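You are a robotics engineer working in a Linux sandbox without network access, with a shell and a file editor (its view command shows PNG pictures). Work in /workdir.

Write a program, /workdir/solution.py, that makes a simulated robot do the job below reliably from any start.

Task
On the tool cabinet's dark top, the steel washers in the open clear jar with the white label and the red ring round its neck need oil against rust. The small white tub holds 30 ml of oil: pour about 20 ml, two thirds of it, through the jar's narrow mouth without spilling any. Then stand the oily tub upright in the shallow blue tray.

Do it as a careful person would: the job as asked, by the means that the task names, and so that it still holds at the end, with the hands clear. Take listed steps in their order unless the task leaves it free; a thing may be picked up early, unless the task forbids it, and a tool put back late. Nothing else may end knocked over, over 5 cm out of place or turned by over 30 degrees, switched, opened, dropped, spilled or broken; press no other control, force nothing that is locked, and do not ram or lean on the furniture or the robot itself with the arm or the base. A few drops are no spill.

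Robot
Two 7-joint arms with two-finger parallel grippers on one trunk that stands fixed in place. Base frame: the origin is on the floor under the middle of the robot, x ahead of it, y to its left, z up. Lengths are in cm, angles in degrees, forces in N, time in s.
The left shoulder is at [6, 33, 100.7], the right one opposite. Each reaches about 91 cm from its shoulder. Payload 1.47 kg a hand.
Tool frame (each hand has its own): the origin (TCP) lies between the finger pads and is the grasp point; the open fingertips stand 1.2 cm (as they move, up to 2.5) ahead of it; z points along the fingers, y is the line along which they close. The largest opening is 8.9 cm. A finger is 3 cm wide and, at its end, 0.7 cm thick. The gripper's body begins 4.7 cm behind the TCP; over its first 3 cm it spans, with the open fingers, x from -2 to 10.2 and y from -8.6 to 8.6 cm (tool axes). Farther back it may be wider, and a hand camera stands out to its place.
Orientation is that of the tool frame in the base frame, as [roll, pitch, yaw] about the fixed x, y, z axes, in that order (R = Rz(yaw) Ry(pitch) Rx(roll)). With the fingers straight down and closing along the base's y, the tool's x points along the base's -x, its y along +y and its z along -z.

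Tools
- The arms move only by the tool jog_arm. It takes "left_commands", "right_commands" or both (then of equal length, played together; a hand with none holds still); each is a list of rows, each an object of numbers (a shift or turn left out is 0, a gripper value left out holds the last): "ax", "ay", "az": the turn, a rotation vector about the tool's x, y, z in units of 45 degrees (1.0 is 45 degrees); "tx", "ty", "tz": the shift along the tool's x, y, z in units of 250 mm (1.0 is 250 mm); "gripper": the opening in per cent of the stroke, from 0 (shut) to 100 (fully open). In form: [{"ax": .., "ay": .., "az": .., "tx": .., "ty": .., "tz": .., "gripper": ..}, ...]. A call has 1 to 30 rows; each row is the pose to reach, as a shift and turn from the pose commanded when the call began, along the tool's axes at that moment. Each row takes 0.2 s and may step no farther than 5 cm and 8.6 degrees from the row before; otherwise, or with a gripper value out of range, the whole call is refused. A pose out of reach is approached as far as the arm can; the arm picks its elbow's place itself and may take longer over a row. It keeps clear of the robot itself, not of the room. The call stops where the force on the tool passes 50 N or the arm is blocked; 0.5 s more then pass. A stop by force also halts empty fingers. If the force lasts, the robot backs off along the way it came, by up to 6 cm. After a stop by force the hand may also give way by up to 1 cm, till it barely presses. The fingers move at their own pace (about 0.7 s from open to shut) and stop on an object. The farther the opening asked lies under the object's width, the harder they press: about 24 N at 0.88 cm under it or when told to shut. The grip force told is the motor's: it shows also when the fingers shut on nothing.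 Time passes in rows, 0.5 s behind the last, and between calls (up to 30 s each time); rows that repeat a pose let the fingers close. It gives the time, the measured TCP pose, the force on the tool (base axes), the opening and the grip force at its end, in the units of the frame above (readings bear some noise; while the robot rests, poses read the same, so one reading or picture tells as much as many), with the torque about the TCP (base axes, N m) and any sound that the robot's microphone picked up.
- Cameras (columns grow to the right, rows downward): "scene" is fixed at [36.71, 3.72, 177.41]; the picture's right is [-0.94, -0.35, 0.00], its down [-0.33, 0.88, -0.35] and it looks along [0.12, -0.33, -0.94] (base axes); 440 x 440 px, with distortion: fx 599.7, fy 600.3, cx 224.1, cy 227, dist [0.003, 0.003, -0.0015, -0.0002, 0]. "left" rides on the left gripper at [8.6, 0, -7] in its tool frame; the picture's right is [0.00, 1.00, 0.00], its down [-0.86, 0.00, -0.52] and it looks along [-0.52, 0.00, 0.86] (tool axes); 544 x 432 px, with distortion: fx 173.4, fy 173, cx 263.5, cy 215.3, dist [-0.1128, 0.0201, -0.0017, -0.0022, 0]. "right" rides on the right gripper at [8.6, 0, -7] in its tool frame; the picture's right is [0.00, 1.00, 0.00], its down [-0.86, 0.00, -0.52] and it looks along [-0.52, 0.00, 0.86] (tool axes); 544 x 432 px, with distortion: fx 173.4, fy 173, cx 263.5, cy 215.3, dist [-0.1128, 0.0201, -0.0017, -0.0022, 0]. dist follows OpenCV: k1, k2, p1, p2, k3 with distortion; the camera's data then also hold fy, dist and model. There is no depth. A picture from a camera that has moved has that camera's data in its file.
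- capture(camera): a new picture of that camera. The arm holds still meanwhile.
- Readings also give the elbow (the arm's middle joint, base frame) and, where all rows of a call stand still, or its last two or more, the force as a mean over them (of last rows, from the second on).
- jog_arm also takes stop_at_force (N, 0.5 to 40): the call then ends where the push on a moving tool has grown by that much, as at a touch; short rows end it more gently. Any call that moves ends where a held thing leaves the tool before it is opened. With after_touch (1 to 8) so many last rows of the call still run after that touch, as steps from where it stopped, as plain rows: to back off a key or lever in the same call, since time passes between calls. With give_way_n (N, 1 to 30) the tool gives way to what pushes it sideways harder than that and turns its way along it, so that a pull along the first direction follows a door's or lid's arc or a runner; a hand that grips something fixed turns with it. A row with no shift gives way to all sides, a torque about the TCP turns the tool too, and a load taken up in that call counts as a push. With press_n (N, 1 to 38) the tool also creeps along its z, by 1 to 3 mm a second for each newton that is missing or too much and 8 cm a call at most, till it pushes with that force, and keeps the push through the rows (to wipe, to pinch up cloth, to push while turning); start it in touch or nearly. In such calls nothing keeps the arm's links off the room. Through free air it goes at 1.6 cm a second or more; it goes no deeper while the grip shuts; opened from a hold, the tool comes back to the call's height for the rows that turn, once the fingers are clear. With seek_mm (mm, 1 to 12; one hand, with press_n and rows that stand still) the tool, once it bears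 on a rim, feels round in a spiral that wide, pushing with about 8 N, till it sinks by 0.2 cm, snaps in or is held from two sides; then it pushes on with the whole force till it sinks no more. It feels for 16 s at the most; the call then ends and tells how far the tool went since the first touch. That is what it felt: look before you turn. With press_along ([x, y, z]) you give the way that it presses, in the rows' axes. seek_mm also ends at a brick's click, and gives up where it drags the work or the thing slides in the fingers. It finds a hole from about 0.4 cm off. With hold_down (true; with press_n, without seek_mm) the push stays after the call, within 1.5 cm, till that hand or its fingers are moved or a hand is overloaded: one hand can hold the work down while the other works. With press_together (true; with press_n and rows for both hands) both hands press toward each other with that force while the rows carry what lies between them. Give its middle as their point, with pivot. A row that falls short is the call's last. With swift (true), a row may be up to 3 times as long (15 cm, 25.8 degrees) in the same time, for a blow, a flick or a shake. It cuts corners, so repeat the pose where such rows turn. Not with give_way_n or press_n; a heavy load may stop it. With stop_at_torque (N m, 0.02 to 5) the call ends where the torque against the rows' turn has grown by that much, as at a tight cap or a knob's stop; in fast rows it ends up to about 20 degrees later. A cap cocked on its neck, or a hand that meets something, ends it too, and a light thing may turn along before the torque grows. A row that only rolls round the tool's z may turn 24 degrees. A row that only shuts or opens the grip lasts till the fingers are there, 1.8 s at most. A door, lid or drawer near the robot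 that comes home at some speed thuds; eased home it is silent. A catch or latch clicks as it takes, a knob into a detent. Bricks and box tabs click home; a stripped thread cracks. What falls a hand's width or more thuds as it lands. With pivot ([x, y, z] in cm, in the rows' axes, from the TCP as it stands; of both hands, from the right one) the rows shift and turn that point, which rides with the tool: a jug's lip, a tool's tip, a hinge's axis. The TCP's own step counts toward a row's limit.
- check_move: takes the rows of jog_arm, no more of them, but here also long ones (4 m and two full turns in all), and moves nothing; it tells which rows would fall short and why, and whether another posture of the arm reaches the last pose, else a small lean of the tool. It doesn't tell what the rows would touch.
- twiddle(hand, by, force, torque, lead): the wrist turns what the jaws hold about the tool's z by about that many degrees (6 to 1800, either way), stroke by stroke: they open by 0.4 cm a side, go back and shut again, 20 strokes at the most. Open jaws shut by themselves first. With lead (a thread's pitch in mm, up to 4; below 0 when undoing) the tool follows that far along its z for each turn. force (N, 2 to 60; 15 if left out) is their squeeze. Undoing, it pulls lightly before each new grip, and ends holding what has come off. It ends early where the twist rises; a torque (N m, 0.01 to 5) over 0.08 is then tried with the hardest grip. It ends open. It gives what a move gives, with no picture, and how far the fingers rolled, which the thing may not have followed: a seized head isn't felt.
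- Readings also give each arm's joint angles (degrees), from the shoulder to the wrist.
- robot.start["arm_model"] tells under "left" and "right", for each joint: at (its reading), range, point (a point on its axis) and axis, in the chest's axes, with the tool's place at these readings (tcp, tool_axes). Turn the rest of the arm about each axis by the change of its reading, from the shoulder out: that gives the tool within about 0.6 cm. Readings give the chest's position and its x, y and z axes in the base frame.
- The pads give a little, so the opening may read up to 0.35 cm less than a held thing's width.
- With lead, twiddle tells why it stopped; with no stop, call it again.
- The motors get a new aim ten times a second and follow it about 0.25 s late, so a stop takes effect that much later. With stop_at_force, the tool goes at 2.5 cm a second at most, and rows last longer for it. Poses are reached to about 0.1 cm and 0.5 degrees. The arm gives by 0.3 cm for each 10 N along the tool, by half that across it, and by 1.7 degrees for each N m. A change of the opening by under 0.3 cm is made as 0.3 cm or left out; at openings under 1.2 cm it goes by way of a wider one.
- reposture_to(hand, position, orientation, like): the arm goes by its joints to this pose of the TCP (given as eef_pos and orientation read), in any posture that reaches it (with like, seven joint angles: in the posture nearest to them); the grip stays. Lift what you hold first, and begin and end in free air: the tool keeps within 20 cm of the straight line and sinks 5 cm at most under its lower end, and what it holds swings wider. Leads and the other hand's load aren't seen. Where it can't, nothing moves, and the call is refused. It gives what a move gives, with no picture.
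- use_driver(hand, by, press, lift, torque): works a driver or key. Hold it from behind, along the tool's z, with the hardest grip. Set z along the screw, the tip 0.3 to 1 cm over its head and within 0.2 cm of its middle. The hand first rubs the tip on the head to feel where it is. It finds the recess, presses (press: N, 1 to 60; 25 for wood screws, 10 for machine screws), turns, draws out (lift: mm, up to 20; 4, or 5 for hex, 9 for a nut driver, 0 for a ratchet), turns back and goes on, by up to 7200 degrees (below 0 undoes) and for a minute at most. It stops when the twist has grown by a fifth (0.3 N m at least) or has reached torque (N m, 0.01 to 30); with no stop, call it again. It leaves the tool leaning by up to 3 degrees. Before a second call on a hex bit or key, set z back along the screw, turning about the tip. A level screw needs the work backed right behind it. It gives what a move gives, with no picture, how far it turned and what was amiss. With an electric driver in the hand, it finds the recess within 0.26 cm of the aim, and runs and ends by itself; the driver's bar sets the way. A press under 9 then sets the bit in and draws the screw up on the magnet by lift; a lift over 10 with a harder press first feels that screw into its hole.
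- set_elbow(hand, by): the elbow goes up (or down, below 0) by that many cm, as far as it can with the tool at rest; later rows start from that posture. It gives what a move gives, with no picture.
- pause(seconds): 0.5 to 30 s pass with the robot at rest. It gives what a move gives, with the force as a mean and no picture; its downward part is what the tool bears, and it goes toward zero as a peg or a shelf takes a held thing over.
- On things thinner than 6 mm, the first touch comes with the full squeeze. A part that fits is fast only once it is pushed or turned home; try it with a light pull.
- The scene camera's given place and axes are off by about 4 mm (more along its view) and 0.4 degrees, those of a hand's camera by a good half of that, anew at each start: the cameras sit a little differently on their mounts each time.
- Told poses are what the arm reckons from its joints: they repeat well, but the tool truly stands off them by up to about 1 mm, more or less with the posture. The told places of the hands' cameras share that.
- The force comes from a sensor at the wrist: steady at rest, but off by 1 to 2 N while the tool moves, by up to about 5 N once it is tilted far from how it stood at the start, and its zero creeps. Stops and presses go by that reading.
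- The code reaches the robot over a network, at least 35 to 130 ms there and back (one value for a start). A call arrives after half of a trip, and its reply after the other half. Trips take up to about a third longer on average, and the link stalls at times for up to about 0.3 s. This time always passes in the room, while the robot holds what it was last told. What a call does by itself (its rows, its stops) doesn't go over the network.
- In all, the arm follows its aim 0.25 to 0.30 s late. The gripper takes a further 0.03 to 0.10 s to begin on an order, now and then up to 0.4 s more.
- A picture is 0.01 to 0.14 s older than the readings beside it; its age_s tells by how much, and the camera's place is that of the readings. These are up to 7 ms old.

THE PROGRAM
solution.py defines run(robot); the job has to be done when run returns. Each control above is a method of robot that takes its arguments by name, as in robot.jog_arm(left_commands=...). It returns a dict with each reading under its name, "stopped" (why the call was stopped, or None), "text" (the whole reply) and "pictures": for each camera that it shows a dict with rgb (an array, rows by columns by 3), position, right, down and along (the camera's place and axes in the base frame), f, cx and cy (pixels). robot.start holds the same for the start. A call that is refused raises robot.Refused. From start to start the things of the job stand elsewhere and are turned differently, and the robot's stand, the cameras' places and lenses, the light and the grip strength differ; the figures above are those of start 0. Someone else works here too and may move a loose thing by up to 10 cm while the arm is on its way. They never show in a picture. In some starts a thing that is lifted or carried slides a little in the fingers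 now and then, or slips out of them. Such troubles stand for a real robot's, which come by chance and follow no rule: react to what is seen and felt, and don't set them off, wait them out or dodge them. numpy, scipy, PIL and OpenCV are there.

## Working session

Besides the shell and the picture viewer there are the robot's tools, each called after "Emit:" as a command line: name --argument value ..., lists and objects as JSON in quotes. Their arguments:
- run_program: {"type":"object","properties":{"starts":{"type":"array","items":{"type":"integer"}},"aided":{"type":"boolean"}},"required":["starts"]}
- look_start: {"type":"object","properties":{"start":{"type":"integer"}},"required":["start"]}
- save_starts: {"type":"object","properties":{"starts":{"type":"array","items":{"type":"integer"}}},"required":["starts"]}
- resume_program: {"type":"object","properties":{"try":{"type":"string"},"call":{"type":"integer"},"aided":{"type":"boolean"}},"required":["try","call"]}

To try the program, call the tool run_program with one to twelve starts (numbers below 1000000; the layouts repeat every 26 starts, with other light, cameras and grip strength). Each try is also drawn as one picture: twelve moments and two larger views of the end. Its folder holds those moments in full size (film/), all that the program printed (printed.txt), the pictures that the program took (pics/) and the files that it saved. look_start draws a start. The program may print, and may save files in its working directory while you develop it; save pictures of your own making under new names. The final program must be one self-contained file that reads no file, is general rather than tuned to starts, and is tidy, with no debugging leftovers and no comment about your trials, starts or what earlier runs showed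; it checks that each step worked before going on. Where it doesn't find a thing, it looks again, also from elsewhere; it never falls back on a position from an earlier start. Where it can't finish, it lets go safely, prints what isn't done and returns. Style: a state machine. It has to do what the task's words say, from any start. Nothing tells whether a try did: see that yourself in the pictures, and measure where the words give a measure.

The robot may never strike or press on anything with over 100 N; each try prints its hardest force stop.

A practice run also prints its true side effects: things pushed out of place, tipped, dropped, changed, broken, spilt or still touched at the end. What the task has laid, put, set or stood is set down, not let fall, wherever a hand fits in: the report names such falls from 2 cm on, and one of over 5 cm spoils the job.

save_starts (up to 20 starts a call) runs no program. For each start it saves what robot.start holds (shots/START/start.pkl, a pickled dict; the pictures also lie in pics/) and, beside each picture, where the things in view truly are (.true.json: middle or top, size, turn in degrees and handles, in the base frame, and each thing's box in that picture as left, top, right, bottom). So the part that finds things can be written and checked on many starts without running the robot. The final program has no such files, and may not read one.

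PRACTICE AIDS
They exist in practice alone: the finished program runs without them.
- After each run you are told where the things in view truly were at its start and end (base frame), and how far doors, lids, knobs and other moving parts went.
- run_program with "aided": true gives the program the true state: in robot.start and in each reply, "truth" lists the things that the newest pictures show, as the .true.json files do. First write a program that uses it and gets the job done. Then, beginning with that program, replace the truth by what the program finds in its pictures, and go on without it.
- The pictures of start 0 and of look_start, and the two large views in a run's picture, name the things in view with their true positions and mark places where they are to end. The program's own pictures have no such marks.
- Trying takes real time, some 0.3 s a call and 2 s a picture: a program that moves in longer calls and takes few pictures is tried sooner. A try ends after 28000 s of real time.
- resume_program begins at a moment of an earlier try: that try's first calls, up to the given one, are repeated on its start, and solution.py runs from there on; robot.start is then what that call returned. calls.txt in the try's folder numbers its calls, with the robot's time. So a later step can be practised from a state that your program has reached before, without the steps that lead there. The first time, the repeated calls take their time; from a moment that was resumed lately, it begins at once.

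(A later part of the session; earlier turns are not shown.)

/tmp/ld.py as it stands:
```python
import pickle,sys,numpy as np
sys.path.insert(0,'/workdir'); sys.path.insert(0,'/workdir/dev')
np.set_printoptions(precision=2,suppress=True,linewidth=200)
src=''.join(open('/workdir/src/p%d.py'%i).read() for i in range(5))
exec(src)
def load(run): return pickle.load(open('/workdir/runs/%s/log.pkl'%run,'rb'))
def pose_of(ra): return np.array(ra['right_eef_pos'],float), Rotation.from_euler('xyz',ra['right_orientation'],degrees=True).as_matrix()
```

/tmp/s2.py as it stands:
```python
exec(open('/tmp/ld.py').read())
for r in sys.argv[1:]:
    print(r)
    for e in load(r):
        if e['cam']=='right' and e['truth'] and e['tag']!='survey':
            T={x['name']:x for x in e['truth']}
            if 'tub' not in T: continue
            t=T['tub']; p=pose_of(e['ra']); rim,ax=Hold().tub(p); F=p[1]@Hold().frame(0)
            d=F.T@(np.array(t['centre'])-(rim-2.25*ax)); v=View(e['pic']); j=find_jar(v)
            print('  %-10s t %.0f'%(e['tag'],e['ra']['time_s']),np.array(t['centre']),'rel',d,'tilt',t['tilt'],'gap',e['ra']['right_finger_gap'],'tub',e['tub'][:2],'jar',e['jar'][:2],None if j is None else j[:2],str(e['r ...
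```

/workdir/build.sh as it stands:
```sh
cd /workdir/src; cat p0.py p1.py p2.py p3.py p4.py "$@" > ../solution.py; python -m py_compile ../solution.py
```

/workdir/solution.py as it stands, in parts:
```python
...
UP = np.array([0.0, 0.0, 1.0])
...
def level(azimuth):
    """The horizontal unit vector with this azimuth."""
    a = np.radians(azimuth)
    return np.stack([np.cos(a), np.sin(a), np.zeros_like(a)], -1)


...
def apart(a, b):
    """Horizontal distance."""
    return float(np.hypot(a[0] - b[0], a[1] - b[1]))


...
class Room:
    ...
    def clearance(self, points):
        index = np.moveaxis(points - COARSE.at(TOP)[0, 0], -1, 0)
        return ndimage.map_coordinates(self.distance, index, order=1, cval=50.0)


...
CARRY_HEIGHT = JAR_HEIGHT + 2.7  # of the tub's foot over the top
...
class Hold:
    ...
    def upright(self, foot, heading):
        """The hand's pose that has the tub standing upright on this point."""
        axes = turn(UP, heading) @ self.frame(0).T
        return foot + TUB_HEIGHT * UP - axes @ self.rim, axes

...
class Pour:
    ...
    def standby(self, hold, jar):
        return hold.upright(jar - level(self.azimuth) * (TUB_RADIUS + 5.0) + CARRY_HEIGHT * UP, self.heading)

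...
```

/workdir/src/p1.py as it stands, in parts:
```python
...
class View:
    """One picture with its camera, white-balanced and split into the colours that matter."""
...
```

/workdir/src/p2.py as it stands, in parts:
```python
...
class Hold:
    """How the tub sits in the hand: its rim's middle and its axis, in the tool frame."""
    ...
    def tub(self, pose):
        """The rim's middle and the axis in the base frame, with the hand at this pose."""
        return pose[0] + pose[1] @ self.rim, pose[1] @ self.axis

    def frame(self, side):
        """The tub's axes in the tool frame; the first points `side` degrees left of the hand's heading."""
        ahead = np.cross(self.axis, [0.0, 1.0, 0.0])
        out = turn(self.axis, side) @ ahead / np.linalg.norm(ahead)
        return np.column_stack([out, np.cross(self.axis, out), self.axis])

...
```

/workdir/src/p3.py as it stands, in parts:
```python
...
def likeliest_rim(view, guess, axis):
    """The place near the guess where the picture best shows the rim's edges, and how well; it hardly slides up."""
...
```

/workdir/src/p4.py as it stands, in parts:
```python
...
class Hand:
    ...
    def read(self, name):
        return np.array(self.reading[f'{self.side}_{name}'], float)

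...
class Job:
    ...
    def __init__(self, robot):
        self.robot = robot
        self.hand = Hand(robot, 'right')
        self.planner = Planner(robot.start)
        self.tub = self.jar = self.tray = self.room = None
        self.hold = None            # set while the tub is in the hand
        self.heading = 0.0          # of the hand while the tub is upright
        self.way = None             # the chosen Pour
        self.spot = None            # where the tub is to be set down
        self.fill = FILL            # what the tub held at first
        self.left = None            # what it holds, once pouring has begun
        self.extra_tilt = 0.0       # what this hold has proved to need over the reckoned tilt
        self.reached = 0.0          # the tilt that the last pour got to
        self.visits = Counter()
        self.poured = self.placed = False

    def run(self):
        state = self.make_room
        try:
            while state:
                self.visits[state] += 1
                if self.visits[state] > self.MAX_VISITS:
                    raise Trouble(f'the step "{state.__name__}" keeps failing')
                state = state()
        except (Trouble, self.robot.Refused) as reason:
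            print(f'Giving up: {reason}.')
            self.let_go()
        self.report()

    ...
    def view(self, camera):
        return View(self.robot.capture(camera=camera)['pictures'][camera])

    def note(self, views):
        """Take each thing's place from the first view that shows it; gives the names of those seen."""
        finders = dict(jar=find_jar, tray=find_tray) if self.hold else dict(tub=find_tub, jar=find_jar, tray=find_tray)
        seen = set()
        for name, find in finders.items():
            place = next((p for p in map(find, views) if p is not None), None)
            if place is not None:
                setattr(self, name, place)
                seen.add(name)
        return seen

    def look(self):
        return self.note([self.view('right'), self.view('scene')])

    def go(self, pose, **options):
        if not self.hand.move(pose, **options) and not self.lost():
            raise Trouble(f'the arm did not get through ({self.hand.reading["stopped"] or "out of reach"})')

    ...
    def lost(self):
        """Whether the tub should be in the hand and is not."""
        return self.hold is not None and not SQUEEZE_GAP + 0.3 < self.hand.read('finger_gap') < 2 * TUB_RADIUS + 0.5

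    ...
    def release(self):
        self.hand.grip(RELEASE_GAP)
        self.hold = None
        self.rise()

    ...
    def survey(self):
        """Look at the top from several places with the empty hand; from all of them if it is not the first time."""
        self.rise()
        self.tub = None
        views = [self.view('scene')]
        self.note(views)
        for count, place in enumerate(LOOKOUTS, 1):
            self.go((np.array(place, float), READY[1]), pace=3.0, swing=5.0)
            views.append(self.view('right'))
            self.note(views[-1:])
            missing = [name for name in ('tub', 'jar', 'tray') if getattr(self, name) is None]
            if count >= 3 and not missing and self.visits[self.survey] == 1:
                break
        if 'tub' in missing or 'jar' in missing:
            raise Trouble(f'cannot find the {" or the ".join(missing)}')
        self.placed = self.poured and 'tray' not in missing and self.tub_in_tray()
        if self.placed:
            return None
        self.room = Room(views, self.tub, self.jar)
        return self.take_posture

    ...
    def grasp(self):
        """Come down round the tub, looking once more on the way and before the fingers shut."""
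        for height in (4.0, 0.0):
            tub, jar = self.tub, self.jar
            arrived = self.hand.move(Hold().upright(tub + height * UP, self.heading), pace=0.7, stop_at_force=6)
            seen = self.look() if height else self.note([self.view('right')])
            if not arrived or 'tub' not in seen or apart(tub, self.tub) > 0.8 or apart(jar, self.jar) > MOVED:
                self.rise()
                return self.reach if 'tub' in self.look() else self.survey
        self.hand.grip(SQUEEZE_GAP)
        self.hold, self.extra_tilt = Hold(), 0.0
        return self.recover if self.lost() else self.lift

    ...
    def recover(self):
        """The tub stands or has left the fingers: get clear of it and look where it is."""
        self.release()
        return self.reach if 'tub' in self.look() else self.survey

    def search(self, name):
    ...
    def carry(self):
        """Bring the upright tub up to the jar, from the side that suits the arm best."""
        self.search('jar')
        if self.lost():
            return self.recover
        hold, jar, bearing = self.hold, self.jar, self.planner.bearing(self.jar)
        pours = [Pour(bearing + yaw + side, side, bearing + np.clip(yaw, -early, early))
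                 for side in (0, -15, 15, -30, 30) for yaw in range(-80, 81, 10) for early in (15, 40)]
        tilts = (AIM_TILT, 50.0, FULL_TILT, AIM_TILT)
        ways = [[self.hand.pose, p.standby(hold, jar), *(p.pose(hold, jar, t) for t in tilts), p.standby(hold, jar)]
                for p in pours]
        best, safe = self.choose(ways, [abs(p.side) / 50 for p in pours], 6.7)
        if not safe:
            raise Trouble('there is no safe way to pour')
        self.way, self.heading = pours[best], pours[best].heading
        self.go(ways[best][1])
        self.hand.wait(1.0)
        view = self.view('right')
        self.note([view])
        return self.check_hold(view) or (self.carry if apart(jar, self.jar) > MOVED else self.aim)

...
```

```bash
cd /workdir; cat > /tmp/q3.py <<'E'
exec(open('/tmp/ld.py').read())
for i,e in enumerate(load('022_start23')):
    if e['cam']=='right' and e['hold'] and e['truth'] and i>20:
        t=[x for x in e['truth'] if x['name']=='tub']
        v=View(e['pic']); p=pose_of(e['ra']); h=Hold(*e['hold']); g,ax=h.tub(p); F=p[1]@Hold().frame(0)
        true=np.array(t[0]['centre'])+2.25*ax
        rim,s=likeliest_rim(v,g,ax)
        print(i,e['tag'],'prior',F.T@(g-Hold().tub(p)[0]),'true',F.T@(true-Hold().tub(p)[0]),'fit',F.T@(rim-Hold().tub(p)[0]),round(s,2),t[0]['tilt'])
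E
python /tmp/q3.py
```

```text
22 carry prior [ 0.19  0.08 -1.61] true [ 0.08  0.04 -1.2 ] fit [ 0.18  0.08 -1.66] 0.68 9
24 aim prior [ 0.19  0.09 -1.6 ] true [ 0.13 -0.   -1.15] fit [ 0.23  0.01 -1.65] 0.68 24
26 aim prior [ 0.03  0.   -1.08] true [-0.1  -0.   -1.14] fit [ 0.12  0.02 -1.68] 0.6 30
28 aim prior [-0.38  0.08 -1.95] true [-0.03 -0.04 -1.18] fit [ 0.12  0.04 -1.67] 0.63 30
30 aim prior [-0.02  0.06 -3.79] true [-0.4   0.01 -1.27] fit [-0.73  0.15 -3.54] 0.34 38
32 search prior [-0.73  0.05 -2.17] true [-0.42  0.06 -1.28] fit [-0.04  0.06 -1.49] 0.67 6
36 carry prior [-0.73  0.05 -2.17] true [-0.4  -0.03 -1.23] fit [ 0.02  0.09 -1.48] 0.67 5
38 aim prior [-0.09  0.19 -0.71] true [-0.39 -0.   -1.2 ] fit [-0.02  0.08 -1.58] 0.61 38
40 aim prior [-0.76 -0.02 -2.17] true [-0.33  0.16 -1.21] fit [-0.05  0.18 -1.76] 0.6 37
41 pour prior [-0.7   0.1  -2.14] true [-0.34  0.15 -1.22] fit [ 0.02  0.1  -1.59] 0.6 36
43 search prior [-0.68  0.03 -2.05] true [-0.34  0.33 -1.12] fit [ 0.03  0.25 -1.37] 0.62 9
45 deliver prior [-0.68  0.03 -2.05] true [-0.34  0.33 -1.12] fit [-0.02  0.23 -1.38] 0.61 9
48 set_down prior [-0.07  0.14 -1.11] true [-0.31  0.27 -1.18] fit [ 0.1   0.3  -1.25] 0.51 9
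49 set_down prior [-0.43  0.29 -1.67] true [-0.35  0.33 -1.19] fit [ 0.09  0.31 -1.31] 0.59 8
51 search prior [-0.07  0.37 -0.82] true [-0.33  0.31 -1.13] fit [ 0.06  0.26 -1.38] 0.53 9
55 search prior [-0.07  0.37 -0.82] true [-0.42  0.36 -1.06] fit [-0.07  0.34 -1.56] 0.49 10
57 deliver prior [-0.07  0.37 -0.82] true [-0.42  0.36 -1.06] fit [ 0.    0.36 -1.39] 0.48 10
60 set_down prior [-0.11  0.12 -0.79] true [-0.36  0.37 -1.12] fit [ 0.03  0.28 -1.34] 0.48 10
61 set_down prior [-0.53  0.34 -1.77] true [-0.41  0.29 -1.08] fit [-0.03  0.29 -1.28] 0.56 10
```

```bash
cd /workdir; python - <<'E'
s=open('src/p4.py').read()
def rep(a,b,n=1):
    global s
    assert s.count(a)==n,(a,s.count(a))
    s=s.replace(a,b)
rep('''    def note(self, views):
        """Take each thing's place from the first view that shows it; gives the names of those seen."""
        finders = dict(jar=find_jar, tray=find_tray) if self.hold else dict(tub=find_tub, jar=find_jar, tray=find_tray)
        seen = set()
        for name, find in finders.items():
            place = next((p for p in map(find, views) if p is not None), None)
            if place is not None:
                setattr(self, name, place)
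                seen.add(name)
        return seen

    def look(self):
        return self.note([self.view('right'), self.view('scene')])
''','''    def note(self, view, before=()):
        """Find the things in the view and take over their places, save those that it showed just so before."""
        finders = dict(jar=find_jar, tray=find_tray) if self.hold else dict(tub=find_tub, jar=find_jar, tray=find_tray)
        seen = {name: place for name, find in finders.items() if (place := find(view)) is not None}
        for name, place in seen.items():
            if name not in before or np.abs(place - before[name]).max() > 0.5:
                setattr(self, name, place)
        return seen

    def look(self):
        """Look with both cameras. The scene camera is the less exact, so it counts only where it shows a change."""
        seen = self.note(self.view('scene'), self.overview)
        self.overview.update(seen)
        return {**seen, **self.note(self.view('right'))}
''')
rep('''        self.hold = None            # set while''','''        self.overview = {}          # where the scene camera last saw the things
        self.hold = None            # set while''')
rep('''        self.note(views)
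''','''        self.overview = self.note(views[0])
''')
rep("self.note(views[-1:])","self.note(views[-1])")
rep("self.note([self.view('right')])","self.note(self.view('right'))")
rep("self.note([view])","self.note(view)",2)
rep('''        except (Trouble, self.robot.Refused) as reason:
            print(f'Giving up: {reason}.')''','''        except Exception as reason:
            print(f'Giving up: {reason}.')''')
rep('''        """The tub stands or has left the fingers: get clear of it and look where it is."""
        self.release()''','''        """The tub stands or has left the fingers: get clear of it and look where it is."""
        if self.lost():
            print('The fingers are empty. If the tub fell, oil may be spilt.')
        self.release()''')
open('src/p4.py','w').write(s)
E
cat > src/dev_move.py <<'E'

SHIFTS = {}
class Mover(Dev):
    """Emulates moved things by falsifying the known places once."""
    def __init__(self, robot):
        super().__init__(robot)
        self.rng = np.random.default_rng(int(abs(robot.start['right_eef_pos'][0] * 1000 + robot.start['right_eef_pos'][1] * 77)))
        self.todo = {'tub': self.rng.choice(['reach', 'grasp']), 'jar': self.rng.choice(['search', 'aim']), 'tray': 'search'}
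    def fake(self, name, when):
        if self.todo.get(name) != when: return
        del self.todo[name]
        old = getattr(self, name).copy()
        others = [getattr(self, n) for n in ('tub', 'jar', 'tray') if n != name]
        for _ in range(200):
            d = level(self.rng.uniform(0, 360)) * self.rng.uniform(4, 10)
            new = old[:3] + d
            if min(apart(new, o) for o in others) > 14 and new[1] > self.room.wall + 14 and self.room.clearance((new + 3 * UP)[None])[0] > 8 and new[0] > 50: break
        else: return
        old[:3] = new
        setattr(self, name, old)
        if name in self.overview: self.overview[name] = self.overview[name].copy(); self.overview[name][:3] += d
        self.trace.append('<%s %s>' % (name, d[:2]))
        return True
    def reach(self):
        self.fake('tub', 'reach'); return super().reach()
    def grasp(self):
        if self.fake('tub', 'grasp'):
            self.go(Hold().upright(self.tub + CARRY_HEIGHT * UP, self.heading))
        return super().grasp()
    def search(self, name):
        super().search(name); self.fake(name, 'search')
    def aim(self):
        if self.fake('jar', 'aim'):
            self.go(self.way.standby(self.hold, self.jar))
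        return super().aim()
def run(robot):
    Mover(robot).run()
E
sh build.sh dev_tail.py dev_move.py; grep -n "note(" solution.py
```

```text
692:    def note(self, view, before=()):
703:        seen = self.note(self.view('scene'), self.overview)
705:        return {**seen, **self.note(self.view('right'))}
803:        self.overview = self.note(views[0])
807:            self.note(views[-1])
858:            seen = self.look() if height else self.note(self.view('right'))
918:        self.note(view)
927:            if self.check_hold(view) or 'jar' not in self.note(view) or apart(jar, self.jar) > MOVED:
```

Emit:
run_program --starts '[80,81,82,83,84,85,86,87]' --aided true

```text
start 80: the program ran to its end; ended at 130 s after 81 calls; force stops 0; side effects: none; picture: runs/026_start80/film.png
truly, at the start (base frame, cm): tub middle [67.0, -36.1, 87.2], turned 8.0 degrees; washer jar middle [57.0, -2.3, 89.6], turned 83.0 degrees; parts tray middle [76.5, -15.1, 85.9], turned -23.0 degrees
truly, at the end (base frame, cm): tub middle [76.6, -15.2, 87.6], turned 80.0 degrees; washer jar middle [57.0, -2.3, 89.6], turned 83.0 degrees; parts tray middle [76.5, -15.1, 85.9], turned -23.0 degrees; bench power supply plug middle [97.5, -7.0, 103.0], turned -90.0 degrees; spray bottle middle [85.3, -34.0, 98.5], turned -70.0 degrees; sponge middle [92.4, -22.0, 86.6]; bench power supply cord middle [94.8, -4.0, 89.4]; jar lid middle [66.0, 2.0, 85.7], turned -90.0 degrees; supply amps knob middle [78.8, 8.9, 91.0], turned to -45.0 degrees (shut -45.0, open 45.0); bench power supply middle [86.9, 12.0, 92.3], turned -90.0 degrees; supply volts knob middle [78.8, 15.1, 91.0], turned to -45.0 degrees (shut -45.0, open 45.0); top tool cabinet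 drawer middle [63.8, -10.0, 75.3], slid to 0.0 (shut 0.0, open 37.5); supply power switch middle [79.7, 16.8, 87.5], turned to -14.0 degrees (shut -14.0, open 14.0); second tool cabinet drawer middle [63.8, -10.0, 64.4], slid to 0.0 (shut 0.0, open 37.5)
truly, parts that move: top tool cabinet drawer slides from 0 (shut) to 375 (open) mm: 0 at the start, 0 to 0 on the way, 0 at the end; supply amps knob turns from -45 (shut) to 45 (open) degrees: -45 at the start, -45 to -45 on the way, -45 at the end; spray bottle trigger turns from 0 (shut) to 20 (open) degrees: -0 at the start, -0 to -0 on the way, -0 at the end; supply volts knob turns from -45 (shut) to 45 (open) degrees: -45 at the start, -45 to -45 on the way, -45 at the end; supply power switch turns from -14 (shut) to 14 (open) degrees: -14 at the start, -14 to -14 on the way, -14 at the end; second tool cabinet drawer slides from 0 (shut) to 375 (open) mm: 0 at the start, 0 to 0 on the way, 0 at the end; third tool cabinet drawer slides from 0 (shut) to 375 (open) mm: 0 at the start, 0 to 0 on the way, 0 at the end
Done: about 20 ml of 30 ml are poured into the jar.
Done: the tub stands in the tray.
survey reach <tub [-5.03  7.8 ]> grasp reach grasp lift search carry <jar [ 4.34 -6.93]> aim search carry aim check_pour [62.2 deg: 30.1>9.9] search <tray [-5.63 -3.19]> set_down search set_down verify

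start 81: the program ran to its end; ended at 131 s after 82 calls; force stops 0; side effects: none; picture: runs/026_start81/film.png
truly, at the start (base frame, cm): tub middle [61.6, -25.4, 87.2], turned -6.0 degrees; washer jar middle [57.8, -13.2, 89.6], turned 172.0 degrees; parts tray middle [76.4, -16.6, 85.9], turned -178.0 degrees; washer middle [56.7, -13.0, 85.5], turned 172.0 degrees; washer middle [58.2, -14.3, 85.5], turned 172.0 degrees
truly, at the end (base frame, cm): tub middle [76.6, -16.7, 87.6], turned -64.0 degrees; washer jar middle [57.8, -13.2, 89.6], turned 172.0 degrees; parts tray middle [76.4, -16.6, 85.9], turned -178.0 degrees; spray bottle trigger middle [80.8, -26.9, 107.5], turned to -0.0 degrees (shut 0.0, open 20.0); spray bottle middle [82.0, -30.4, 98.5], turned -70.0 degrees; bench power supply plug middle [97.5, -7.0, 103.0], turned -90.0 degrees; sponge middle [89.0, -18.4, 86.6]; bench power supply cord middle [94.8, -4.0, 89.4]; jar lid middle [66.0, 2.0, 85.7], turned -90.0 degrees; supply amps knob middle [78.8, 8.9, 91.0], turned to -45.0 degrees (shut -45.0, open 45.0); bench power supply middle [86.9, 12.0, 92.3], turned -90.0 degrees; top tool cabinet drawer middle [63.8, -10.0, 75.3], slid to 0.0 (shut 0.0, open 37.5); supply volts knob middle [78.8, 15.1, 91.0], turned to -45.0 degrees (shut -45.0, open 45.0); supply power switch middle [79.7, 16.8, 87.5], turned to -14.0 degrees (shut -14.0, open 14.0); second tool cabinet drawer middle [63.8, -10.0, 64.4], slid to 0.0 (shut 0.0, open 37.5)
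truly, parts that move: top tool cabinet drawer slides from 0 (shut) to 375 (open) mm: 0 at the start, 0 to 0 on the way, 0 at the end; supply amps knob turns from -45 (shut) to 45 (open) degrees: -45 at the start, -45 to -45 on the way, -45 at the end; spray bottle trigger turns from 0 (shut) to 20 (open) degrees: -0 at the start, -0 to -0 on the way, -0 at the end; supply volts knob turns from -45 (shut) to 45 (open) degrees: -45 at the start, -45 to -45 on the way, -45 at the end; supply power switch turns from -14 (shut) to 14 (open) degrees: -14 at the start, -14 to -14 on the way, -14 at the end; second tool cabinet drawer slides from 0 (shut) to 375 (open) mm: 0 at the start, 0 to 0 on the way, 0 at the end; third tool cabinet drawer slides from 0 (shut) to 375 (open) mm: 0 at the start, 0 to 0 on the way, 0 at the end
Done: about 19 ml of 29 ml are poured into the jar.
Done: the tub stands in the tray.
survey reach <tub [-3.19 -7.89]> grasp reach grasp lift search <jar [-3.3   6.81]> carry aim search carry aim check_pour [61.9 deg: 28.9>9.7] search <tray [-1.66  6.77]> set_down search set_down verify

start 82: the program ran to its end; ended at 154 s after 94 calls; force stops 0; side effects: none; picture: runs/026_start82/film.png
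truly, at the start (base frame, cm): tub middle [67.5, -35.5, 87.2], turned 93.0 degrees; washer jar middle [61.0, -7.5, 89.6], turned 101.0 degrees; parts tray middle [74.2, -14.5, 85.9], turned -5.0 degrees; washer middle [60.8, -6.4, 85.5], turned 101.0 degrees
truly, at the end (base frame, cm): tub middle [74.3, -14.5, 87.6], turned 129.0 degrees; washer jar middle [61.0, -7.5, 89.6], turned 101.0 degrees; parts tray middle [74.2, -14.5, 85.9], turned -5.0 degrees; spray bottle trigger middle [79.6, -30.5, 107.5], turned to -0.0 degrees (shut 0.0, open 20.0); spray bottle middle [80.8, -34.0, 98.5], turned -70.0 degrees; sponge middle [87.8, -22.0, 86.6]; jar lid middle [71.0, 2.0, 85.7], turned -90.0 degrees; bench power supply plug middle [102.5, -7.0, 103.0], turned -90.0 degrees; supply amps knob middle [83.8, 8.9, 91.0], turned to -45.0 degrees (shut -45.0, open 45.0); top tool cabinet drawer middle [68.8, -10.0, 75.3], slid to 0.0 (shut 0.0, open 37.5); bench power supply cord middle [99.8, -4.0, 89.4]; supply volts knob middle [83.8, 15.1, 91.0], turned to -45.0 degrees (shut -45.0, open 45.0); bench power supply middle [91.9, 12.0, 92.3], turned -90.0 degrees; supply power switch middle [84.7, 16.8, 87.5], turned to -14.0 degrees (shut -14.0, open 14.0); second tool cabinet drawer middle [68.8, -10.0, 64.4], slid to 0.0 (shut 0.0, open 37.5)
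truly, parts that move: top tool cabinet drawer slides from 0 (shut) to 375 (open) mm: 0 at the start, 0 to 0 on the way, 0 at the end; spray bottle trigger turns from 0 (shut) to 20 (open) degrees: -0 at the start, -0 to -0 on the way, -0 at the end; supply amps knob turns from -45 (shut) to 45 (open) degrees: -45 at the start, -45 to -45 on the way, -45 at the end; supply volts knob turns from -45 (shut) to 45 (open) degrees: -45 at the start, -45 to -45 on the way, -45 at the end; second tool cabinet drawer slides from 0 (shut) to 375 (open) mm: 0 at the start, 0 to 0 on the way, 0 at the end; third tool cabinet drawer slides from 0 (shut) to 375 (open) mm: 0 at the start, 0 to 0 on the way, 0 at the end; supply power switch turns from -14 (shut) to 14 (open) degrees: -14 at the start, -14 to -14 on the way, -14 at the end
Done: about 19 ml of 28 ml are poured into the jar.
Done: the tub stands in the tray.
survey reach <tub [-4.74  2.44]> grasp reach grasp lift search carry <jar [-5.52 -7.94]> aim search carry aim check_pour [62.6 deg: 28.5>9.4] search <tray [4.1  5.55]> set_down search set_down search set_down verify

start 83: the program ran to its end; ended at 151 s after 88 calls; force stops 0; side effects: none; picture: runs/026_start83/film.png
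truly, at the start (base frame, cm): tub middle [64.0, -36.0, 87.2], turned 18.0 degrees; washer jar middle [60.3, -20.4, 89.6], turned 16.0 degrees; parts tray middle [77.6, -25.3, 85.9], turned 1.0 degrees; washer middle [59.5, -19.6, 85.5], turned 16.0 degrees
truly, at the end (base frame, cm): tub middle [77.1, -25.2, 87.6], turned 40.0 degrees; washer jar middle [60.3, -20.4, 89.6], turned 16.0 degrees; parts tray middle [77.5, -25.4, 85.9], turned 1.0 degrees; spray bottle trigger middle [81.9, -35.5, 107.5], turned to -0.0 degrees (shut 0.0, open 20.0); spray bottle middle [83.1, -39.0, 98.5], turned -70.0 degrees; sponge middle [90.1, -27.0, 86.6]; bench power supply plug middle [102.5, -12.0, 103.0], turned -90.0 degrees; jar lid middle [71.0, -3.0, 85.7], turned -90.0 degrees; bench power supply cord middle [99.8, -9.0, 89.4]; top tool cabinet drawer middle [68.8, -15.0, 75.3], slid to 0.0 (shut 0.0, open 37.5); supply amps knob middle [83.8, 3.9, 91.0], turned to -45.0 degrees (shut -45.0, open 45.0); bench power supply middle [91.9, 7.0, 92.3], turned -90.0 degrees; supply volts knob middle [83.8, 10.1, 91.0], turned to -45.0 degrees (shut -45.0, open 45.0); supply power switch middle [84.7, 11.8, 87.5], turned to -14.0 degrees (shut -14.0, open 14.0); second tool cabinet drawer middle [68.8, -15.0, 64.4], slid to 0.0 (shut 0.0, open 37.5)
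truly, parts that move: top tool cabinet drawer slides from 0 (shut) to 375 (open) mm: 0 at the start, 0 to 0 on the way, 0 at the end; spray bottle trigger turns from 0 (shut) to 20 (open) degrees: -0 at the start, -0 to -0 on the way, -0 at the end; supply amps knob turns from -45 (shut) to 45 (open) degrees: -45 at the start, -45 to -45 on the way, -45 at the end; supply volts knob turns from -45 (shut) to 45 (open) degrees: -45 at the start, -45 to -45 on the way, -45 at the end; supply power switch turns from -14 (shut) to 14 (open) degrees: -14 at the start, -14 to -14 on the way, -14 at the end; second tool cabinet drawer slides from 0 (shut) to 375 (open) mm: 0 at the start, 0 to 0 on the way, 0 at the end; third tool cabinet drawer slides from 0 (shut) to 375 (open) mm: 0 at the start, 0 to 0 on the way, 0 at the end
Done: about 21 ml of 32 ml are poured into the jar.
Done: the tub stands in the tray.
survey <tub [-7.77 -2.91]> reach grasp lift search <jar [4.41 5.39]> carry aim search carry aim check_pour [61.2 deg: 32.0>14.5] aim check_pour [64.8 deg: 32.0>10.9] search <tray [-1.85  9.08]> set_down search set_down verify

start 84: the program ran to its end; ended at 115 s after 75 calls; force stops 0; side effects: none; picture: runs/026_start84/film.png
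truly, at the start (base frame, cm): tub middle [55.7, -43.0, 87.2], turned -141.0 degrees; washer jar middle [55.5, -17.9, 89.6], turned 143.0 degrees; parts tray middle [70.1, -18.5, 85.9], turned 52.0 degrees
truly, at the end (base frame, cm): tub middle [69.9, -18.7, 87.6], turned -63.0 degrees; washer jar middle [55.5, -17.9, 89.6], turned 143.0 degrees; parts tray middle [70.2, -18.5, 85.9], turned 52.0 degrees; spray bottle trigger middle [75.5, -35.5, 107.5], turned to -0.0 degrees (shut 0.0, open 20.0); spray bottle middle [76.7, -39.0, 98.5], turned -70.0 degrees; sponge middle [83.8, -27.0, 86.6]; jar lid middle [66.0, -3.0, 85.7], turned -90.0 degrees; bench power supply plug middle [97.5, -12.0, 103.0], turned -90.0 degrees; supply amps knob middle [78.8, 3.9, 91.0], turned to -45.0 degrees (shut -45.0, open 45.0); top tool cabinet drawer middle [63.8, -15.0, 75.3], slid to 0.0 (shut 0.0, open 37.5); bench power supply cord middle [94.8, -9.0, 89.4]; supply volts knob middle [78.8, 10.1, 91.0], turned to -45.0 degrees (shut -45.0, open 45.0); bench power supply middle [86.9, 7.0, 92.3], turned -90.0 degrees; supply power switch middle [79.7, 11.8, 87.5], turned to -14.0 degrees (shut -14.0, open 14.0); second tool cabinet drawer middle [63.8, -15.0, 64.4], slid to 0.0 (shut 0.0, open 37.5)
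truly, parts that move: spray bottle trigger turns from 0 (shut) to 20 (open) degrees: -0 at the start, -0 to -0 on the way, -0 at the end; top tool cabinet drawer slides from 0 (shut) to 375 (open) mm: 0 at the start, 0 to 0 on the way, 0 at the end; supply amps knob turns from -45 (shut) to 45 (open) degrees: -45 at the start, -45 to -45 on the way, -45 at the end; supply volts knob turns from -45 (shut) to 45 (open) degrees: -45 at the start, -45 to -45 on the way, -45 at the end; supply power switch turns from -14 (shut) to 14 (open) degrees: -14 at the start, -14 to -14 on the way, -14 at the end; second tool cabinet drawer slides from 0 (shut) to 375 (open) mm: 0 at the start, 0 to 0 on the way, 0 at the end; third tool cabinet drawer slides from 0 (shut) to 375 (open) mm: 0 at the start, 0 to 0 on the way, 0 at the end
Done: about 20 ml of 30 ml are poured into the jar.
Done: the tub stands in the tray.
survey reach <tub [7.64 3.62]> grasp reach grasp lift search <jar [ 0.52 -4.39]> carry search carry aim check_pour [61.7 deg: 29.8>10.1] search <tray [6.61 3.91]> set_down search set_down verify

start 85: the program ran to its end; ended at 153 s after 97 calls; force stops 0; side effects: none; picture: runs/026_start85/film.png
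truly, at the start (base frame, cm): tub middle [61.7, -22.9, 87.2], turned -108.0 degrees; washer jar middle [62.2, -12.2, 89.6], turned -160.0 degrees; parts tray middle [74.6, -22.1, 85.9], turned -103.0 degrees; washer middle [61.1, -12.6, 85.5], turned -160.0 degrees; washer middle [63.1, -12.9, 85.5], turned -160.0 degrees
truly, at the end (base frame, cm): tub middle [74.9, -21.6, 87.6], turned -73.0 degrees; washer jar middle [62.2, -12.2, 89.6], turned -160.0 degrees; parts tray middle [74.6, -22.1, 85.9], turned -103.0 degrees; spray bottle trigger middle [80.7, -35.5, 107.5], turned to -0.0 degrees (shut 0.0, open 20.0); spray bottle middle [81.9, -39.0, 98.5], turned -70.0 degrees; sponge middle [88.9, -27.0, 86.6]; jar lid middle [71.0, -3.0, 85.7], turned -90.0 degrees; bench power supply plug middle [102.5, -12.0, 103.0], turned -90.0 degrees; supply amps knob middle [83.8, 3.9, 91.0], turned to -45.0 degrees (shut -45.0, open 45.0); top tool cabinet drawer middle [68.8, -15.0, 75.3], slid to 0.0 (shut 0.0, open 37.5); bench power supply cord middle [99.8, -9.0, 89.4]; bench power supply middle [91.9, 7.0, 92.3], turned -90.0 degrees; supply volts knob middle [83.8, 10.1, 91.0], turned to -45.0 degrees (shut -45.0, open 45.0); supply power switch middle [84.7, 11.8, 87.5], turned to -14.0 degrees (shut -14.0, open 14.0); second tool cabinet drawer middle [68.8, -15.0, 64.4], slid to 0.0 (shut 0.0, open 37.5)
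truly, parts that move: spray bottle trigger turns from 0 (shut) to 20 (open) degrees: -0 at the start, -0 to -0 on the way, -0 at the end; top tool cabinet drawer slides from 0 (shut) to 375 (open) mm: 0 at the start, 0 to 0 on the way, 0 at the end; supply amps knob turns from -45 (shut) to 45 (open) degrees: -45 at the start, -45 to -45 on the way, -45 at the end; supply volts knob turns from -45 (shut) to 45 (open) degrees: -45 at the start, -45 to -45 on the way, -45 at the end; supply power switch turns from -14 (shut) to 14 (open) degrees: -14 at the start, -14 to -14 on the way, -14 at the end; second tool cabinet drawer slides from 0 (shut) to 375 (open) mm: 0 at the start, 0 to 0 on the way, 0 at the end; third tool cabinet drawer slides from 0 (shut) to 375 (open) mm: 0 at the start, 0 to 0 on the way, 0 at the end
Done: about 19 ml of 29 ml are poured into the jar.
Done: the tub stands in the tray.
survey <tub [-2.61 -4.39]> reach grasp lift recover reach grasp lift search carry <jar [-6.42  2.45]> aim search carry aim check_pour [62.2 deg: 29.1>10.3] search <tray [1.8  5.27]> set_down search set_down verify

start 86: the program ran to its end; ended at 103 s after 71 calls; force stops 0; side effects: none; picture: runs/026_start86/film.png
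truly, at the start (base frame, cm): tub middle [52.3, -29.3, 87.2], turned 16.0 degrees; washer jar middle [52.6, -3.4, 89.6], turned -90.0 degrees; parts tray middle [65.8, -16.9, 85.9], turned -98.0 degrees; washer middle [52.6, -4.6, 85.5], turned -90.0 degrees; washer middle [53.6, -2.8, 85.5], turned -90.0 degrees; spray bottle trigger middle [69.0, -30.5, 107.5], turned to -0.0 degrees (shut 0.0, open 20.0); jar lid middle [61.0, 2.0, 85.7], turned -90.0 degrees
truly, at the end (base frame, cm): tub middle [65.8, -16.7, 87.6], turned 6.0 degrees; washer jar middle [52.6, -3.4, 89.6], turned -90.0 degrees; parts tray middle [65.8, -16.9, 85.9], turned -98.0 degrees; spray bottle trigger middle [69.0, -30.5, 107.5], turned to -0.0 degrees (shut 0.0, open 20.0); spray bottle middle [70.2, -34.0, 98.5], turned -70.0 degrees; sponge middle [77.2, -22.0, 86.6]; jar lid middle [61.0, 2.0, 85.7], turned -90.0 degrees; bench power supply plug middle [92.5, -7.0, 103.0], turned -90.0 degrees; supply amps knob middle [73.8, 8.9, 91.0], turned to -45.0 degrees (shut -45.0, open 45.0); bench power supply cord middle [89.8, -4.0, 89.4]; top tool cabinet drawer middle [58.8, -10.0, 75.3], slid to 0.0 (shut 0.0, open 37.5); bench power supply middle [81.9, 12.0, 92.3], turned -90.0 degrees; supply volts knob middle [73.8, 15.1, 91.0], turned to -45.0 degrees (shut -45.0, open 45.0); supply power switch middle [74.7, 16.8, 87.5], turned to -14.0 degrees (shut -14.0, open 14.0); second tool cabinet drawer middle [58.8, -10.0, 64.4], slid to 0.0 (shut 0.0, open 37.5)
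truly, parts that move: spray bottle trigger turns from 0 (shut) to 20 (open) degrees: -0 at the start, -0 to -0 on the way, -0 at the end; top tool cabinet drawer slides from 0 (shut) to 375 (open) mm: 0 at the start, 0 to 0 on the way, 0 at the end; supply amps knob turns from -45 (shut) to 45 (open) degrees: -45 at the start, -45 to -45 on the way, -45 at the end; supply volts knob turns from -45 (shut) to 45 (open) degrees: -45 at the start, -45 to -45 on the way, -45 at the end; supply power switch turns from -14 (shut) to 14 (open) degrees: -14 at the start, -14 to -14 on the way, -14 at the end; second tool cabinet drawer slides from 0 (shut) to 375 (open) mm: 0 at the start, 0 to 0 on the way, 0 at the end; third tool cabinet drawer slides from 0 (shut) to 375 (open) mm: 0 at the start, 0 to 0 on the way, 0 at the end
Done: about 20 ml of 30 ml are poured into the jar.
Done: the tub stands in the tray.
survey <tub [ 4.8  -1.98]> reach grasp lift search <jar [-2.12 -7.44]> carry search carry aim check_pour [62.0 deg: 30.0>9.7] search <tray [-2.21  4.48]> set_down search set_down verify

start 87: the program ran to its end; ended at 130 s after 85 calls; force stops 0; side effects: none; picture: runs/026_start87/film.png
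truly, at the start (base frame, cm): tub middle [66.9, -37.8, 87.2], turned -24.0 degrees; washer jar middle [66.7, -27.8, 89.6], turned 108.0 degrees; parts tray middle [65.4, -12.8, 85.9], turned -112.0 degrees
truly, at the end (base frame, cm): tub middle [65.5, -12.5, 87.6], turned -50.0 degrees; washer jar middle [66.7, -27.8, 89.6], turned 108.0 degrees; parts tray middle [65.4, -12.8, 85.9], turned -112.0 degrees; spray bottle trigger middle [80.8, -25.3, 107.5], turned to -0.0 degrees (shut 0.0, open 20.0); jar lid middle [66.0, 2.0, 85.7], turned -90.0 degrees; spray bottle middle [82.0, -28.8, 98.5], turned -70.0 degrees; supply amps knob middle [78.8, 8.9, 91.0], turned to -45.0 degrees (shut -45.0, open 45.0); sponge middle [89.0, -16.7, 86.6]; top tool cabinet drawer middle [63.8, -10.0, 75.3], slid to 0.0 (shut 0.0, open 37.5); bench power supply plug middle [97.5, -7.0, 103.0], turned -90.0 degrees; supply volts knob middle [78.8, 15.1, 91.0], turned to -45.0 degrees (shut -45.0, open 45.0); bench power supply cord middle [94.8, -4.0, 89.4]; bench power supply middle [86.9, 12.0, 92.3], turned -90.0 degrees; supply power switch middle [79.7, 16.8, 87.5], turned to -14.0 degrees (shut -14.0, open 14.0); second tool cabinet drawer middle [63.8, -10.0, 64.4], slid to 0.0 (shut 0.0, open 37.5)
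truly, parts that move: spray bottle trigger turns from 0 (shut) to 20 (open) degrees: -0 at the start, -0 to -0 on the way, -0 at the end; top tool cabinet drawer slides from 0 (shut) to 375 (open) mm: 0 at the start, 0 to 0 on the way, 0 at the end; supply amps knob turns from -45 (shut) to 45 (open) degrees: -45 at the start, -45 to -45 on the way, -45 at the end; supply volts knob turns from -45 (shut) to 45 (open) degrees: -45 at the start, -45 to -45 on the way, -45 at the end; supply power switch turns from -14 (shut) to 14 (open) degrees: -14 at the start, -14 to -14 on the way, -14 at the end; second tool cabinet drawer slides from 0 (shut) to 375 (open) mm: 0 at the start, 0 to 0 on the way, 0 at the end; third tool cabinet drawer slides from 0 (shut) to 375 (open) mm: 0 at the start, 0 to 0 on the way, 0 at the end
The fingers are empty. If the tub fell, oil may be spilt.
Done: about 20 ml of 29 ml are poured into the jar.
Done: the tub stands in the tray.
survey reach grasp lift recover reach grasp lift search <jar [-9.45  0.17]> carry search carry aim check_pour [61.9 deg: 29.3>9.6] search <tray [7.52 2.27]> set_down search set_down verify
```

```bash
cd /workdir; python /tmp/s2.py 026_start87 026_start85 026_start83 | cut -c1-170
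```

```text
026_start87
  reach      t 21 [ 66.9 -37.8  87.2] rel [ -0.06   0.21 -12.11] tilt 0 gap 8.4 tub [ 67.05 -37.88] jar [ 67.06 -28.03] [ 67.1  -27.94] None
  grasp      t 26 [ 66.9 -37.8  87.2] rel [-0.24  0.31 -3.95] tilt 0 gap 8.4 tub [ 67.22 -37.92] jar [ 67.1  -27.94] [ 67.08 -27.99] None
  grasp      t 29 [ 66.9 -37.8  87.2] rel [-0.26  0.13 -0.08] tilt 0 gap 8.4 tub [ 67.2  -37.97] jar [ 67.08 -27.99] [ 67.1  -28.03] None
  lift       t 34 [ 68.6 -37.5  87.2] rel [ 1.48 -0.16 -6.89] tilt 0 gap 5.6 tub [ 67.24 -37.99] jar [ 67.1  -28.03] [ 67.09 -27.95] None
  recover    t 37 [ 68.6 -37.5  87.2] rel [  1.44  -0.21 -12.07] tilt 0 gap 8.08 tub [ 67.24 -37.99] jar [ 67.1  -28.03] [ 67.06 -27.93] None
  reach      t 40 [ 68.6 -37.5  87.2] rel [ -0.18   0.14 -12.1 ] tilt 0 gap 8.4 tub [ 68.84 -37.61] jar [ 67.06 -27.93] None None
  grasp      t 46 [ 68.6 -37.5  87.2] rel [-0.22  0.13 -3.97] tilt 0 gap 8.4 tub [ 68.87 -37.55] jar [ 67.06 -27.93] [ 67.1  -27.96] None
  grasp      t 48 [ 68.6 -37.5  87.2] rel [-0.27  0.25 -0.12] tilt 0 gap 8.4 tub [ 68.88 -37.63] jar [ 67.1  -27.96] [ 67.1 -28. ] None
  lift       t 55 [ 68.6 -37.6  99.1] rel [-0.25  0.18 -0.12] tilt 1 gap 6.8 tub [ 68.9  -37.62] jar [ 67.1 -28. ] [ 67.08 -27.9 ] None
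  search     t 55 [ 68.6 -37.6  99.1] rel [-0.25  0.18 -0.12] tilt 1 gap 6.8 tub [ 68.9  -37.62] jar [ 67.1 -28. ] [ 67.08 -27.89] None
  carry      t 61 [ 50.2 -22.7  99.1] rel [-0.36  0.11 -0.14] tilt 1 gap 6.72 tub [ 68.9  -37.62] jar [ 57.63 -27.73] [ 66.92 -28.1 ] None
  search     t 61 [ 50.2 -22.7  99.1] rel [-0.36  0.11 -0.14] tilt 1 gap 6.72 tub [ 68.9  -37.62] jar [ 66.29 -27.88] [ 66.91 -28.1 ] None
  carry      t 66 [ 62.9 -20.1  99.2] rel [-0.44  0.14 -0.11] tilt 1 gap 6.72 tub [ 68.9  -37.62] jar [ 66.91 -28.1 ] [ 66.94 -28.09] None
  aim        t 77 [ 65.  -23.7  98.7] rel [-0.45  0.02 -0.14] tilt 31 gap 6.72 tub [ 68.9  -37.62] jar [ 66.94 -28.09] [ 66.67 -28.09] None
  check_pour t 93 [ 64.8 -23.7  98.6] rel [-0.36  0.05 -0.2 ] tilt 32 gap 6.72 tub [ 68.9  -37.62] jar [ 66.67 -28.09] [ 66.7  -28.09] None
  search     t 100 [ 62.8 -20.1  99.2] rel [-0.37  0.14 -0.11] tilt 1 gap 6.72 tub [ 68.9  -37.62] jar [ 66.67 -28.09] [ 66.94 -28.08] None
  set_down   t 104 [ 73.1 -10.3  99.2] rel [-0.46  0.2  -0.18] tilt 1 gap 6.72 tub [ 68.9  -37.62] jar [ 66.94 -28.08] [ 66.88 -27.93] None
  search     t 104 [ 73.1 -10.3  99.2] rel [-0.46  0.2  -0.18] tilt 1 gap 6.72 tub [ 68.9  -37.62] jar [ 66.94 -28.08] [ 66.88 -27.93] None
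  search     t 108 [ 49.5 -17.8 110.3] rel [-0.34  0.1  -0.15] tilt 1 gap 6.72 tub [ 68.9  -37.62] jar [ 66.88 -27.93] [ 66.96 -27.98] None
  set_down   t 113 [ 65.4 -12.6  99.2] rel [-0.44  0.11 -0.19] tilt 1 gap 6.72 tub [ 68.9  -37.62] jar [ 66.96 -27.98] [ 66.89 -27.98] None
  set_down   t 118 [ 65.5 -12.6  90.9] rel [-0.44  0.14 -0.18] tilt 1 gap 6.72 tub [ 68.9  -37.62] jar [ 66.96 -27.98] [ 66.85 -28.03] None
  verify     t 128 [ 65.5 -12.5  87.6] rel [ -0.45   0.33 -11.65] tilt 0 gap 8.04 tub [ 68.9  -37.62] jar [ 66.96 -27.98] [ 66.89 -28.01] None
026_start85
  reach      t 19 [ 61.7 -22.9  87.2] rel [  3.17   3.89 -12.03] tilt 0 gap 8.4 tub [ 61.51 -22.31] jar [ 62.21 -11.91] [ 62.08 -12.  ] None
  reach      t 22 [ 61.7 -22.9  87.2] rel [  0.13  -0.19 -12.07] tilt 0 gap 8.4 tub [ 61.51 -22.75] jar [ 62.08 -12.  ] [ 62.04 -12.02] None
  grasp      t 26 [ 61.7 -22.9  87.2] rel [ 0.24 -0.15 -4.08] tilt 0 gap 8.4 tub [ 61.47 -22.77] jar [ 62.04 -12.02] [ 62.02 -12.08] None
  grasp      t 30 [ 61.7 -22.9  87.2] rel [ 0.11 -0.21 -0.02] tilt 0 gap 8.4 tub [ 61.48 -22.81] jar [ 62.02 -12.08] [ 62.03 -12.09] None
  lift       t 36 [ 61.6 -22.6  97.4] rel [ 0.12  0.13 -1.81] tilt 4 gap 6.88 tub [ 61.5  -22.82] jar [ 62.03 -12.09] [ 62.03 -12.03] None
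  recover    t 52 [ 61.4 -22.9  87.2] rel [  0.     0.16 -12.09] tilt 0 gap 8.11 tub [ 61.5  -22.82] jar [ 62.03 -12.09] [ 62.02 -12.08] None
  reach      t 55 [ 61.4 -22.9  87.2] rel [  0.22  -0.23 -12.05] tilt 0 gap 8.4 tub [ 61.13 -22.76] jar [ 62.02 -12.08] [ 62.02 -12.1 ] None
  grasp      t 60 [ 61.4 -22.9  87.2] rel [-0.   -0.32 -4.02] tilt 0 gap 8.4 tub [ 61.12 -22.77] jar [ 62.02 -12.1 ] [ 62.04 -12.15] None
  grasp      t 63 [ 61.4 -22.9  87.2] rel [ 0.1  -0.17 -0.08] tilt 0 gap 8.4 tub [ 61.17 -22.83] jar [ 62.04 -12.15] [ 62.08 -12.19] None
  lift       t 69 [ 61.3 -22.8  99.1] rel [ 0.1   0.03 -0.07] tilt 0 gap 6.65 tub [ 61.22 -22.81] jar [ 62.08 -12.19] [ 62.02 -12.09] None
  search     t 69 [ 61.3 -22.8  99.1] rel [ 0.1   0.03 -0.07] tilt 0 gap 6.65 tub [ 61.22 -22.81] jar [ 62.08 -12.19] [ 62.02 -12.1 ] None
  carry      t 73 [ 63.7 -20.5  99.1] rel [ 0.1  -0.05 -0.03] tilt 0 gap 6.65 tub [ 61.22 -22.81] jar [ 62.02 -12.1 ] [ 61.97 -12.12] None
  aim        t 83 [ 56.5 -14.1  98.4] rel [ 0.04 -0.04 -0.1 ] tilt 33 gap 6.65 tub [ 61.22 -22.81] jar [55.55 -9.67] [ 62.09 -12.17] None
  search     t 88 [ 57.1 -17.9  98.9] rel [ 0.26  0.2  -0.18] tilt 7 gap 6.6 tub [ 61.22 -22.81] jar [ 61.98 -11.87] [ 62.09 -12.18] None
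  carry      t 92 [ 63.4 -20.4  98.9] rel [ 0.22  0.22 -0.2 ] tilt 8 gap 6.6 tub [ 61.22 -22.81] jar [ 62.09 -12.18] [ 61.99 -12.12] None
  aim        t 100 [ 62.7 -16.5  98.3] rel [ 0.15  0.24 -0.24] tilt 29 gap 6.6 tub [ 61.22 -22.81] jar [ 61.99 -12.12] [ 62.08 -12.18] None
  check_pour t 116 [ 63.  -16.6  98.4] rel [ 0.14  0.16 -0.16] tilt 31 gap 6.6 tub [ 61.22 -22.81] jar [ 62.08 -12.18] [ 62.06 -12.2 ] None
  search     t 122 [ 63.7 -20.6  99. ] rel [ 0.24  0.13 -0.2 ] tilt 2 gap 6.6 tub [ 61.22 -22.81] jar [ 62.08 -12.18] [ 62.01 -12.11] None
  set_down   t 126 [ 76.2 -17.   99.1] rel [ 0.14  0.2  -0.18] tilt 3 gap 6.6 tub [ 61.22 -22.81] jar [ 62.01 -12.11] [ 61.85 -12.17] None
  search     t 126 [ 76.2 -17.   99.1] rel [ 0.14  0.2  -0.18] tilt 3 gap 6.6 tub [ 61.22 -22.81] jar [ 62.01 -12.11] [ 61.85 -12.17] None
  search     t 131 [ 49.9 -17.8 110.5] rel [ 0.03  0.45 -0.05] tilt 8 gap 6.48 tub [ 61.22 -22.81] jar [ 61.85 -12.17] [ 62.06 -12.08] None
  set_down   t 136 [ 74.2 -22.   99.3] rel [-0.01  0.38 -0.06] tilt 9 gap 6.48 tub [ 61.22 -22.81] jar [ 62.06 -12.08] [ 61.91 -12.04] None
  set_down   t 141 [ 74.3 -21.9  91.3] rel [-0.19  0.42  0.1 ] tilt 12 gap 6.48 tub [ 61.22 -22.81] jar [ 62.06 -12.08] None None
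  verify     t 151 [ 74.9 -21.6  87.6] rel [  0.66   1.54 -11.62] tilt 0 gap 8.08 tub [ 74.48 -21.15] jar [ 62.06 -12.08] None None
026_start83
  reach      t 20 [ 64.  -36.   87.2] rel [  7.51   4.16 -12.04] tilt 0 gap 8.4 tub [ 64.15 -36.04] jar [ 60.33 -20.65] [ 60.52 -20.98] None
  reach      t 23 [ 64.  -36.   87.2] rel [ -0.02   0.11 -12.06] tilt 0 gap 8.4 tub [ 64.   -36.12] jar [ 60.52 -20.98] [ 60.75 -20.78] None
  grasp      t 28 [ 64.  -36.   87.2] rel [-0.27 -0.05 -4.07] tilt 0 gap 8.4 tub [ 64.26 -35.95] jar [ 60.75 -20.78] [ 60.82 -21.12] None
  grasp      t 31 [ 64.  -36.   87.2] rel [-0.25 -0.   -0.02] tilt 0 gap 8.4 tub [ 64.28 -36.01] jar [ 60.82 -21.12] None None
  lift       t 38 [ 64.  -36.   99.1] rel [-0.27  0.04 -0.08] tilt 0 gap 6.92 tub [ 64.31 -36.03] jar [ 60.82 -21.12] [ 60.74 -20.78] None
  search     t 38 [ 64.  -36.   99.1] rel [-0.27  0.04 -0.08] tilt 0 gap 6.92 tub [ 64.31 -36.03] jar [ 60.82 -21.12] [ 60.74 -20.79] None
  carry      t 44 [ 65.9 -24.1  99.8] rel [-0.23 -0.02  0.01] tilt 0 gap 6.92 tub [ 64.31 -36.03] jar [ 65.15 -15.4 ] None None
  aim        t 53 [ 65.5 -19.8  99.1] rel [-0.27  0.   -0.05] tilt 29 gap 6.92 tub [ 64.31 -36.03] jar [ 65.15 -15.4 ] None None
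  search     t 58 [ 66.  -24.1  99.9] rel [-0.33 -0.03 -0.08] tilt 3 gap 6.92 tub [ 64.31 -36.03] jar [ 65.15 -15.4 ] None None
  search     t 61 [ 49.8 -18.1 111. ] rel [-0.23  0.   -0.08] tilt 4 gap 6.92 tub [ 64.31 -36.03] jar [ 60.38 -20.46] [ 60.35 -20.31] None
  carry      t 66 [ 60.7 -29.1  99.9] rel [-0.31 -0.05 -0.11] tilt 4 gap 6.92 tub [ 64.31 -36.03] jar [ 60.35 -20.31] [ 60.47 -20.4 ] None
  aim        t 75 [ 60.7 -24.8  99.1] rel [-0.37 -0.05 -0.1 ] tilt 29 gap 6.88 tub [ 64.31 -36.03] jar [ 60.47 -20.4 ] [ 60.26 -20.44] None
  check_pour t 91 [ 60.6 -24.6  99.1] rel [-0.28 -0.09 -0.07] tilt 29 gap 6.88 tub [ 64.31 -36.03] jar [ 60.26 -20.44] [ 60.28 -20.45] None
  aim        t 95 [ 60.5 -24.7  99.2] rel [-0.32 -0.02 -0.08] tilt 29 gap 6.88 tub [ 64.31 -36.03] jar [ 60.26 -20.44] [ 60.27 -20.43] None
  check_pour t 113 [ 60.5 -24.7  99.1] rel [-0.28  0.01 -0.08] tilt 29 gap 6.88 tub [ 64.31 -36.03] jar [ 60.27 -20.43] [ 60.27 -20.44] None
  search     t 118 [ 60.6 -29.1  99.9] rel [-0.26  0.02 -0.04] tilt 4 gap 6.88 tub [ 64.31 -36.03] jar [ 60.27 -20.43] [ 60.46 -20.44] None
  set_down   t 122 [ 75.4 -16.5  99.8] rel [-0.38 -0.08 -0.12] tilt 5 gap 6.84 tub [ 64.31 -36.03] jar [ 60.46 -20.44] None None
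  search     t 122 [ 75.3 -16.5  99.8] rel [-0.43 -0.   -0.12] tilt 5 gap 6.84 tub [ 64.31 -36.03] jar [ 60.46 -20.44] None None
  search     t 127 [ 49.6 -18.  111.1] rel [-0.44  0.03 -0.1 ] tilt 6 gap 6.73 tub [ 64.31 -36.03] jar [ 60.46 -20.44] [ 60.32 -20.31] None
  set_down   t 133 [ 76.9 -25.2  99.9] rel [-0.37  0.   -0.15] tilt 6 gap 6.73 tub [ 64.31 -36.03] jar [ 60.32 -20.31] None None
  set_down   t 137 [ 76.9 -25.2  91.8] rel [-0.44  0.05 -0.15] tilt 6 gap 6.73 tub [ 64.31 -36.03] jar [ 60.32 -20.31] None None
  verify     t 149 [ 77.1 -25.2  87.6] rel [  0.09   0.21 -11.64] tilt 0 gap 8.09 tub [ 64.31 -36.03] jar [ 60.32 -20.31] None None
```

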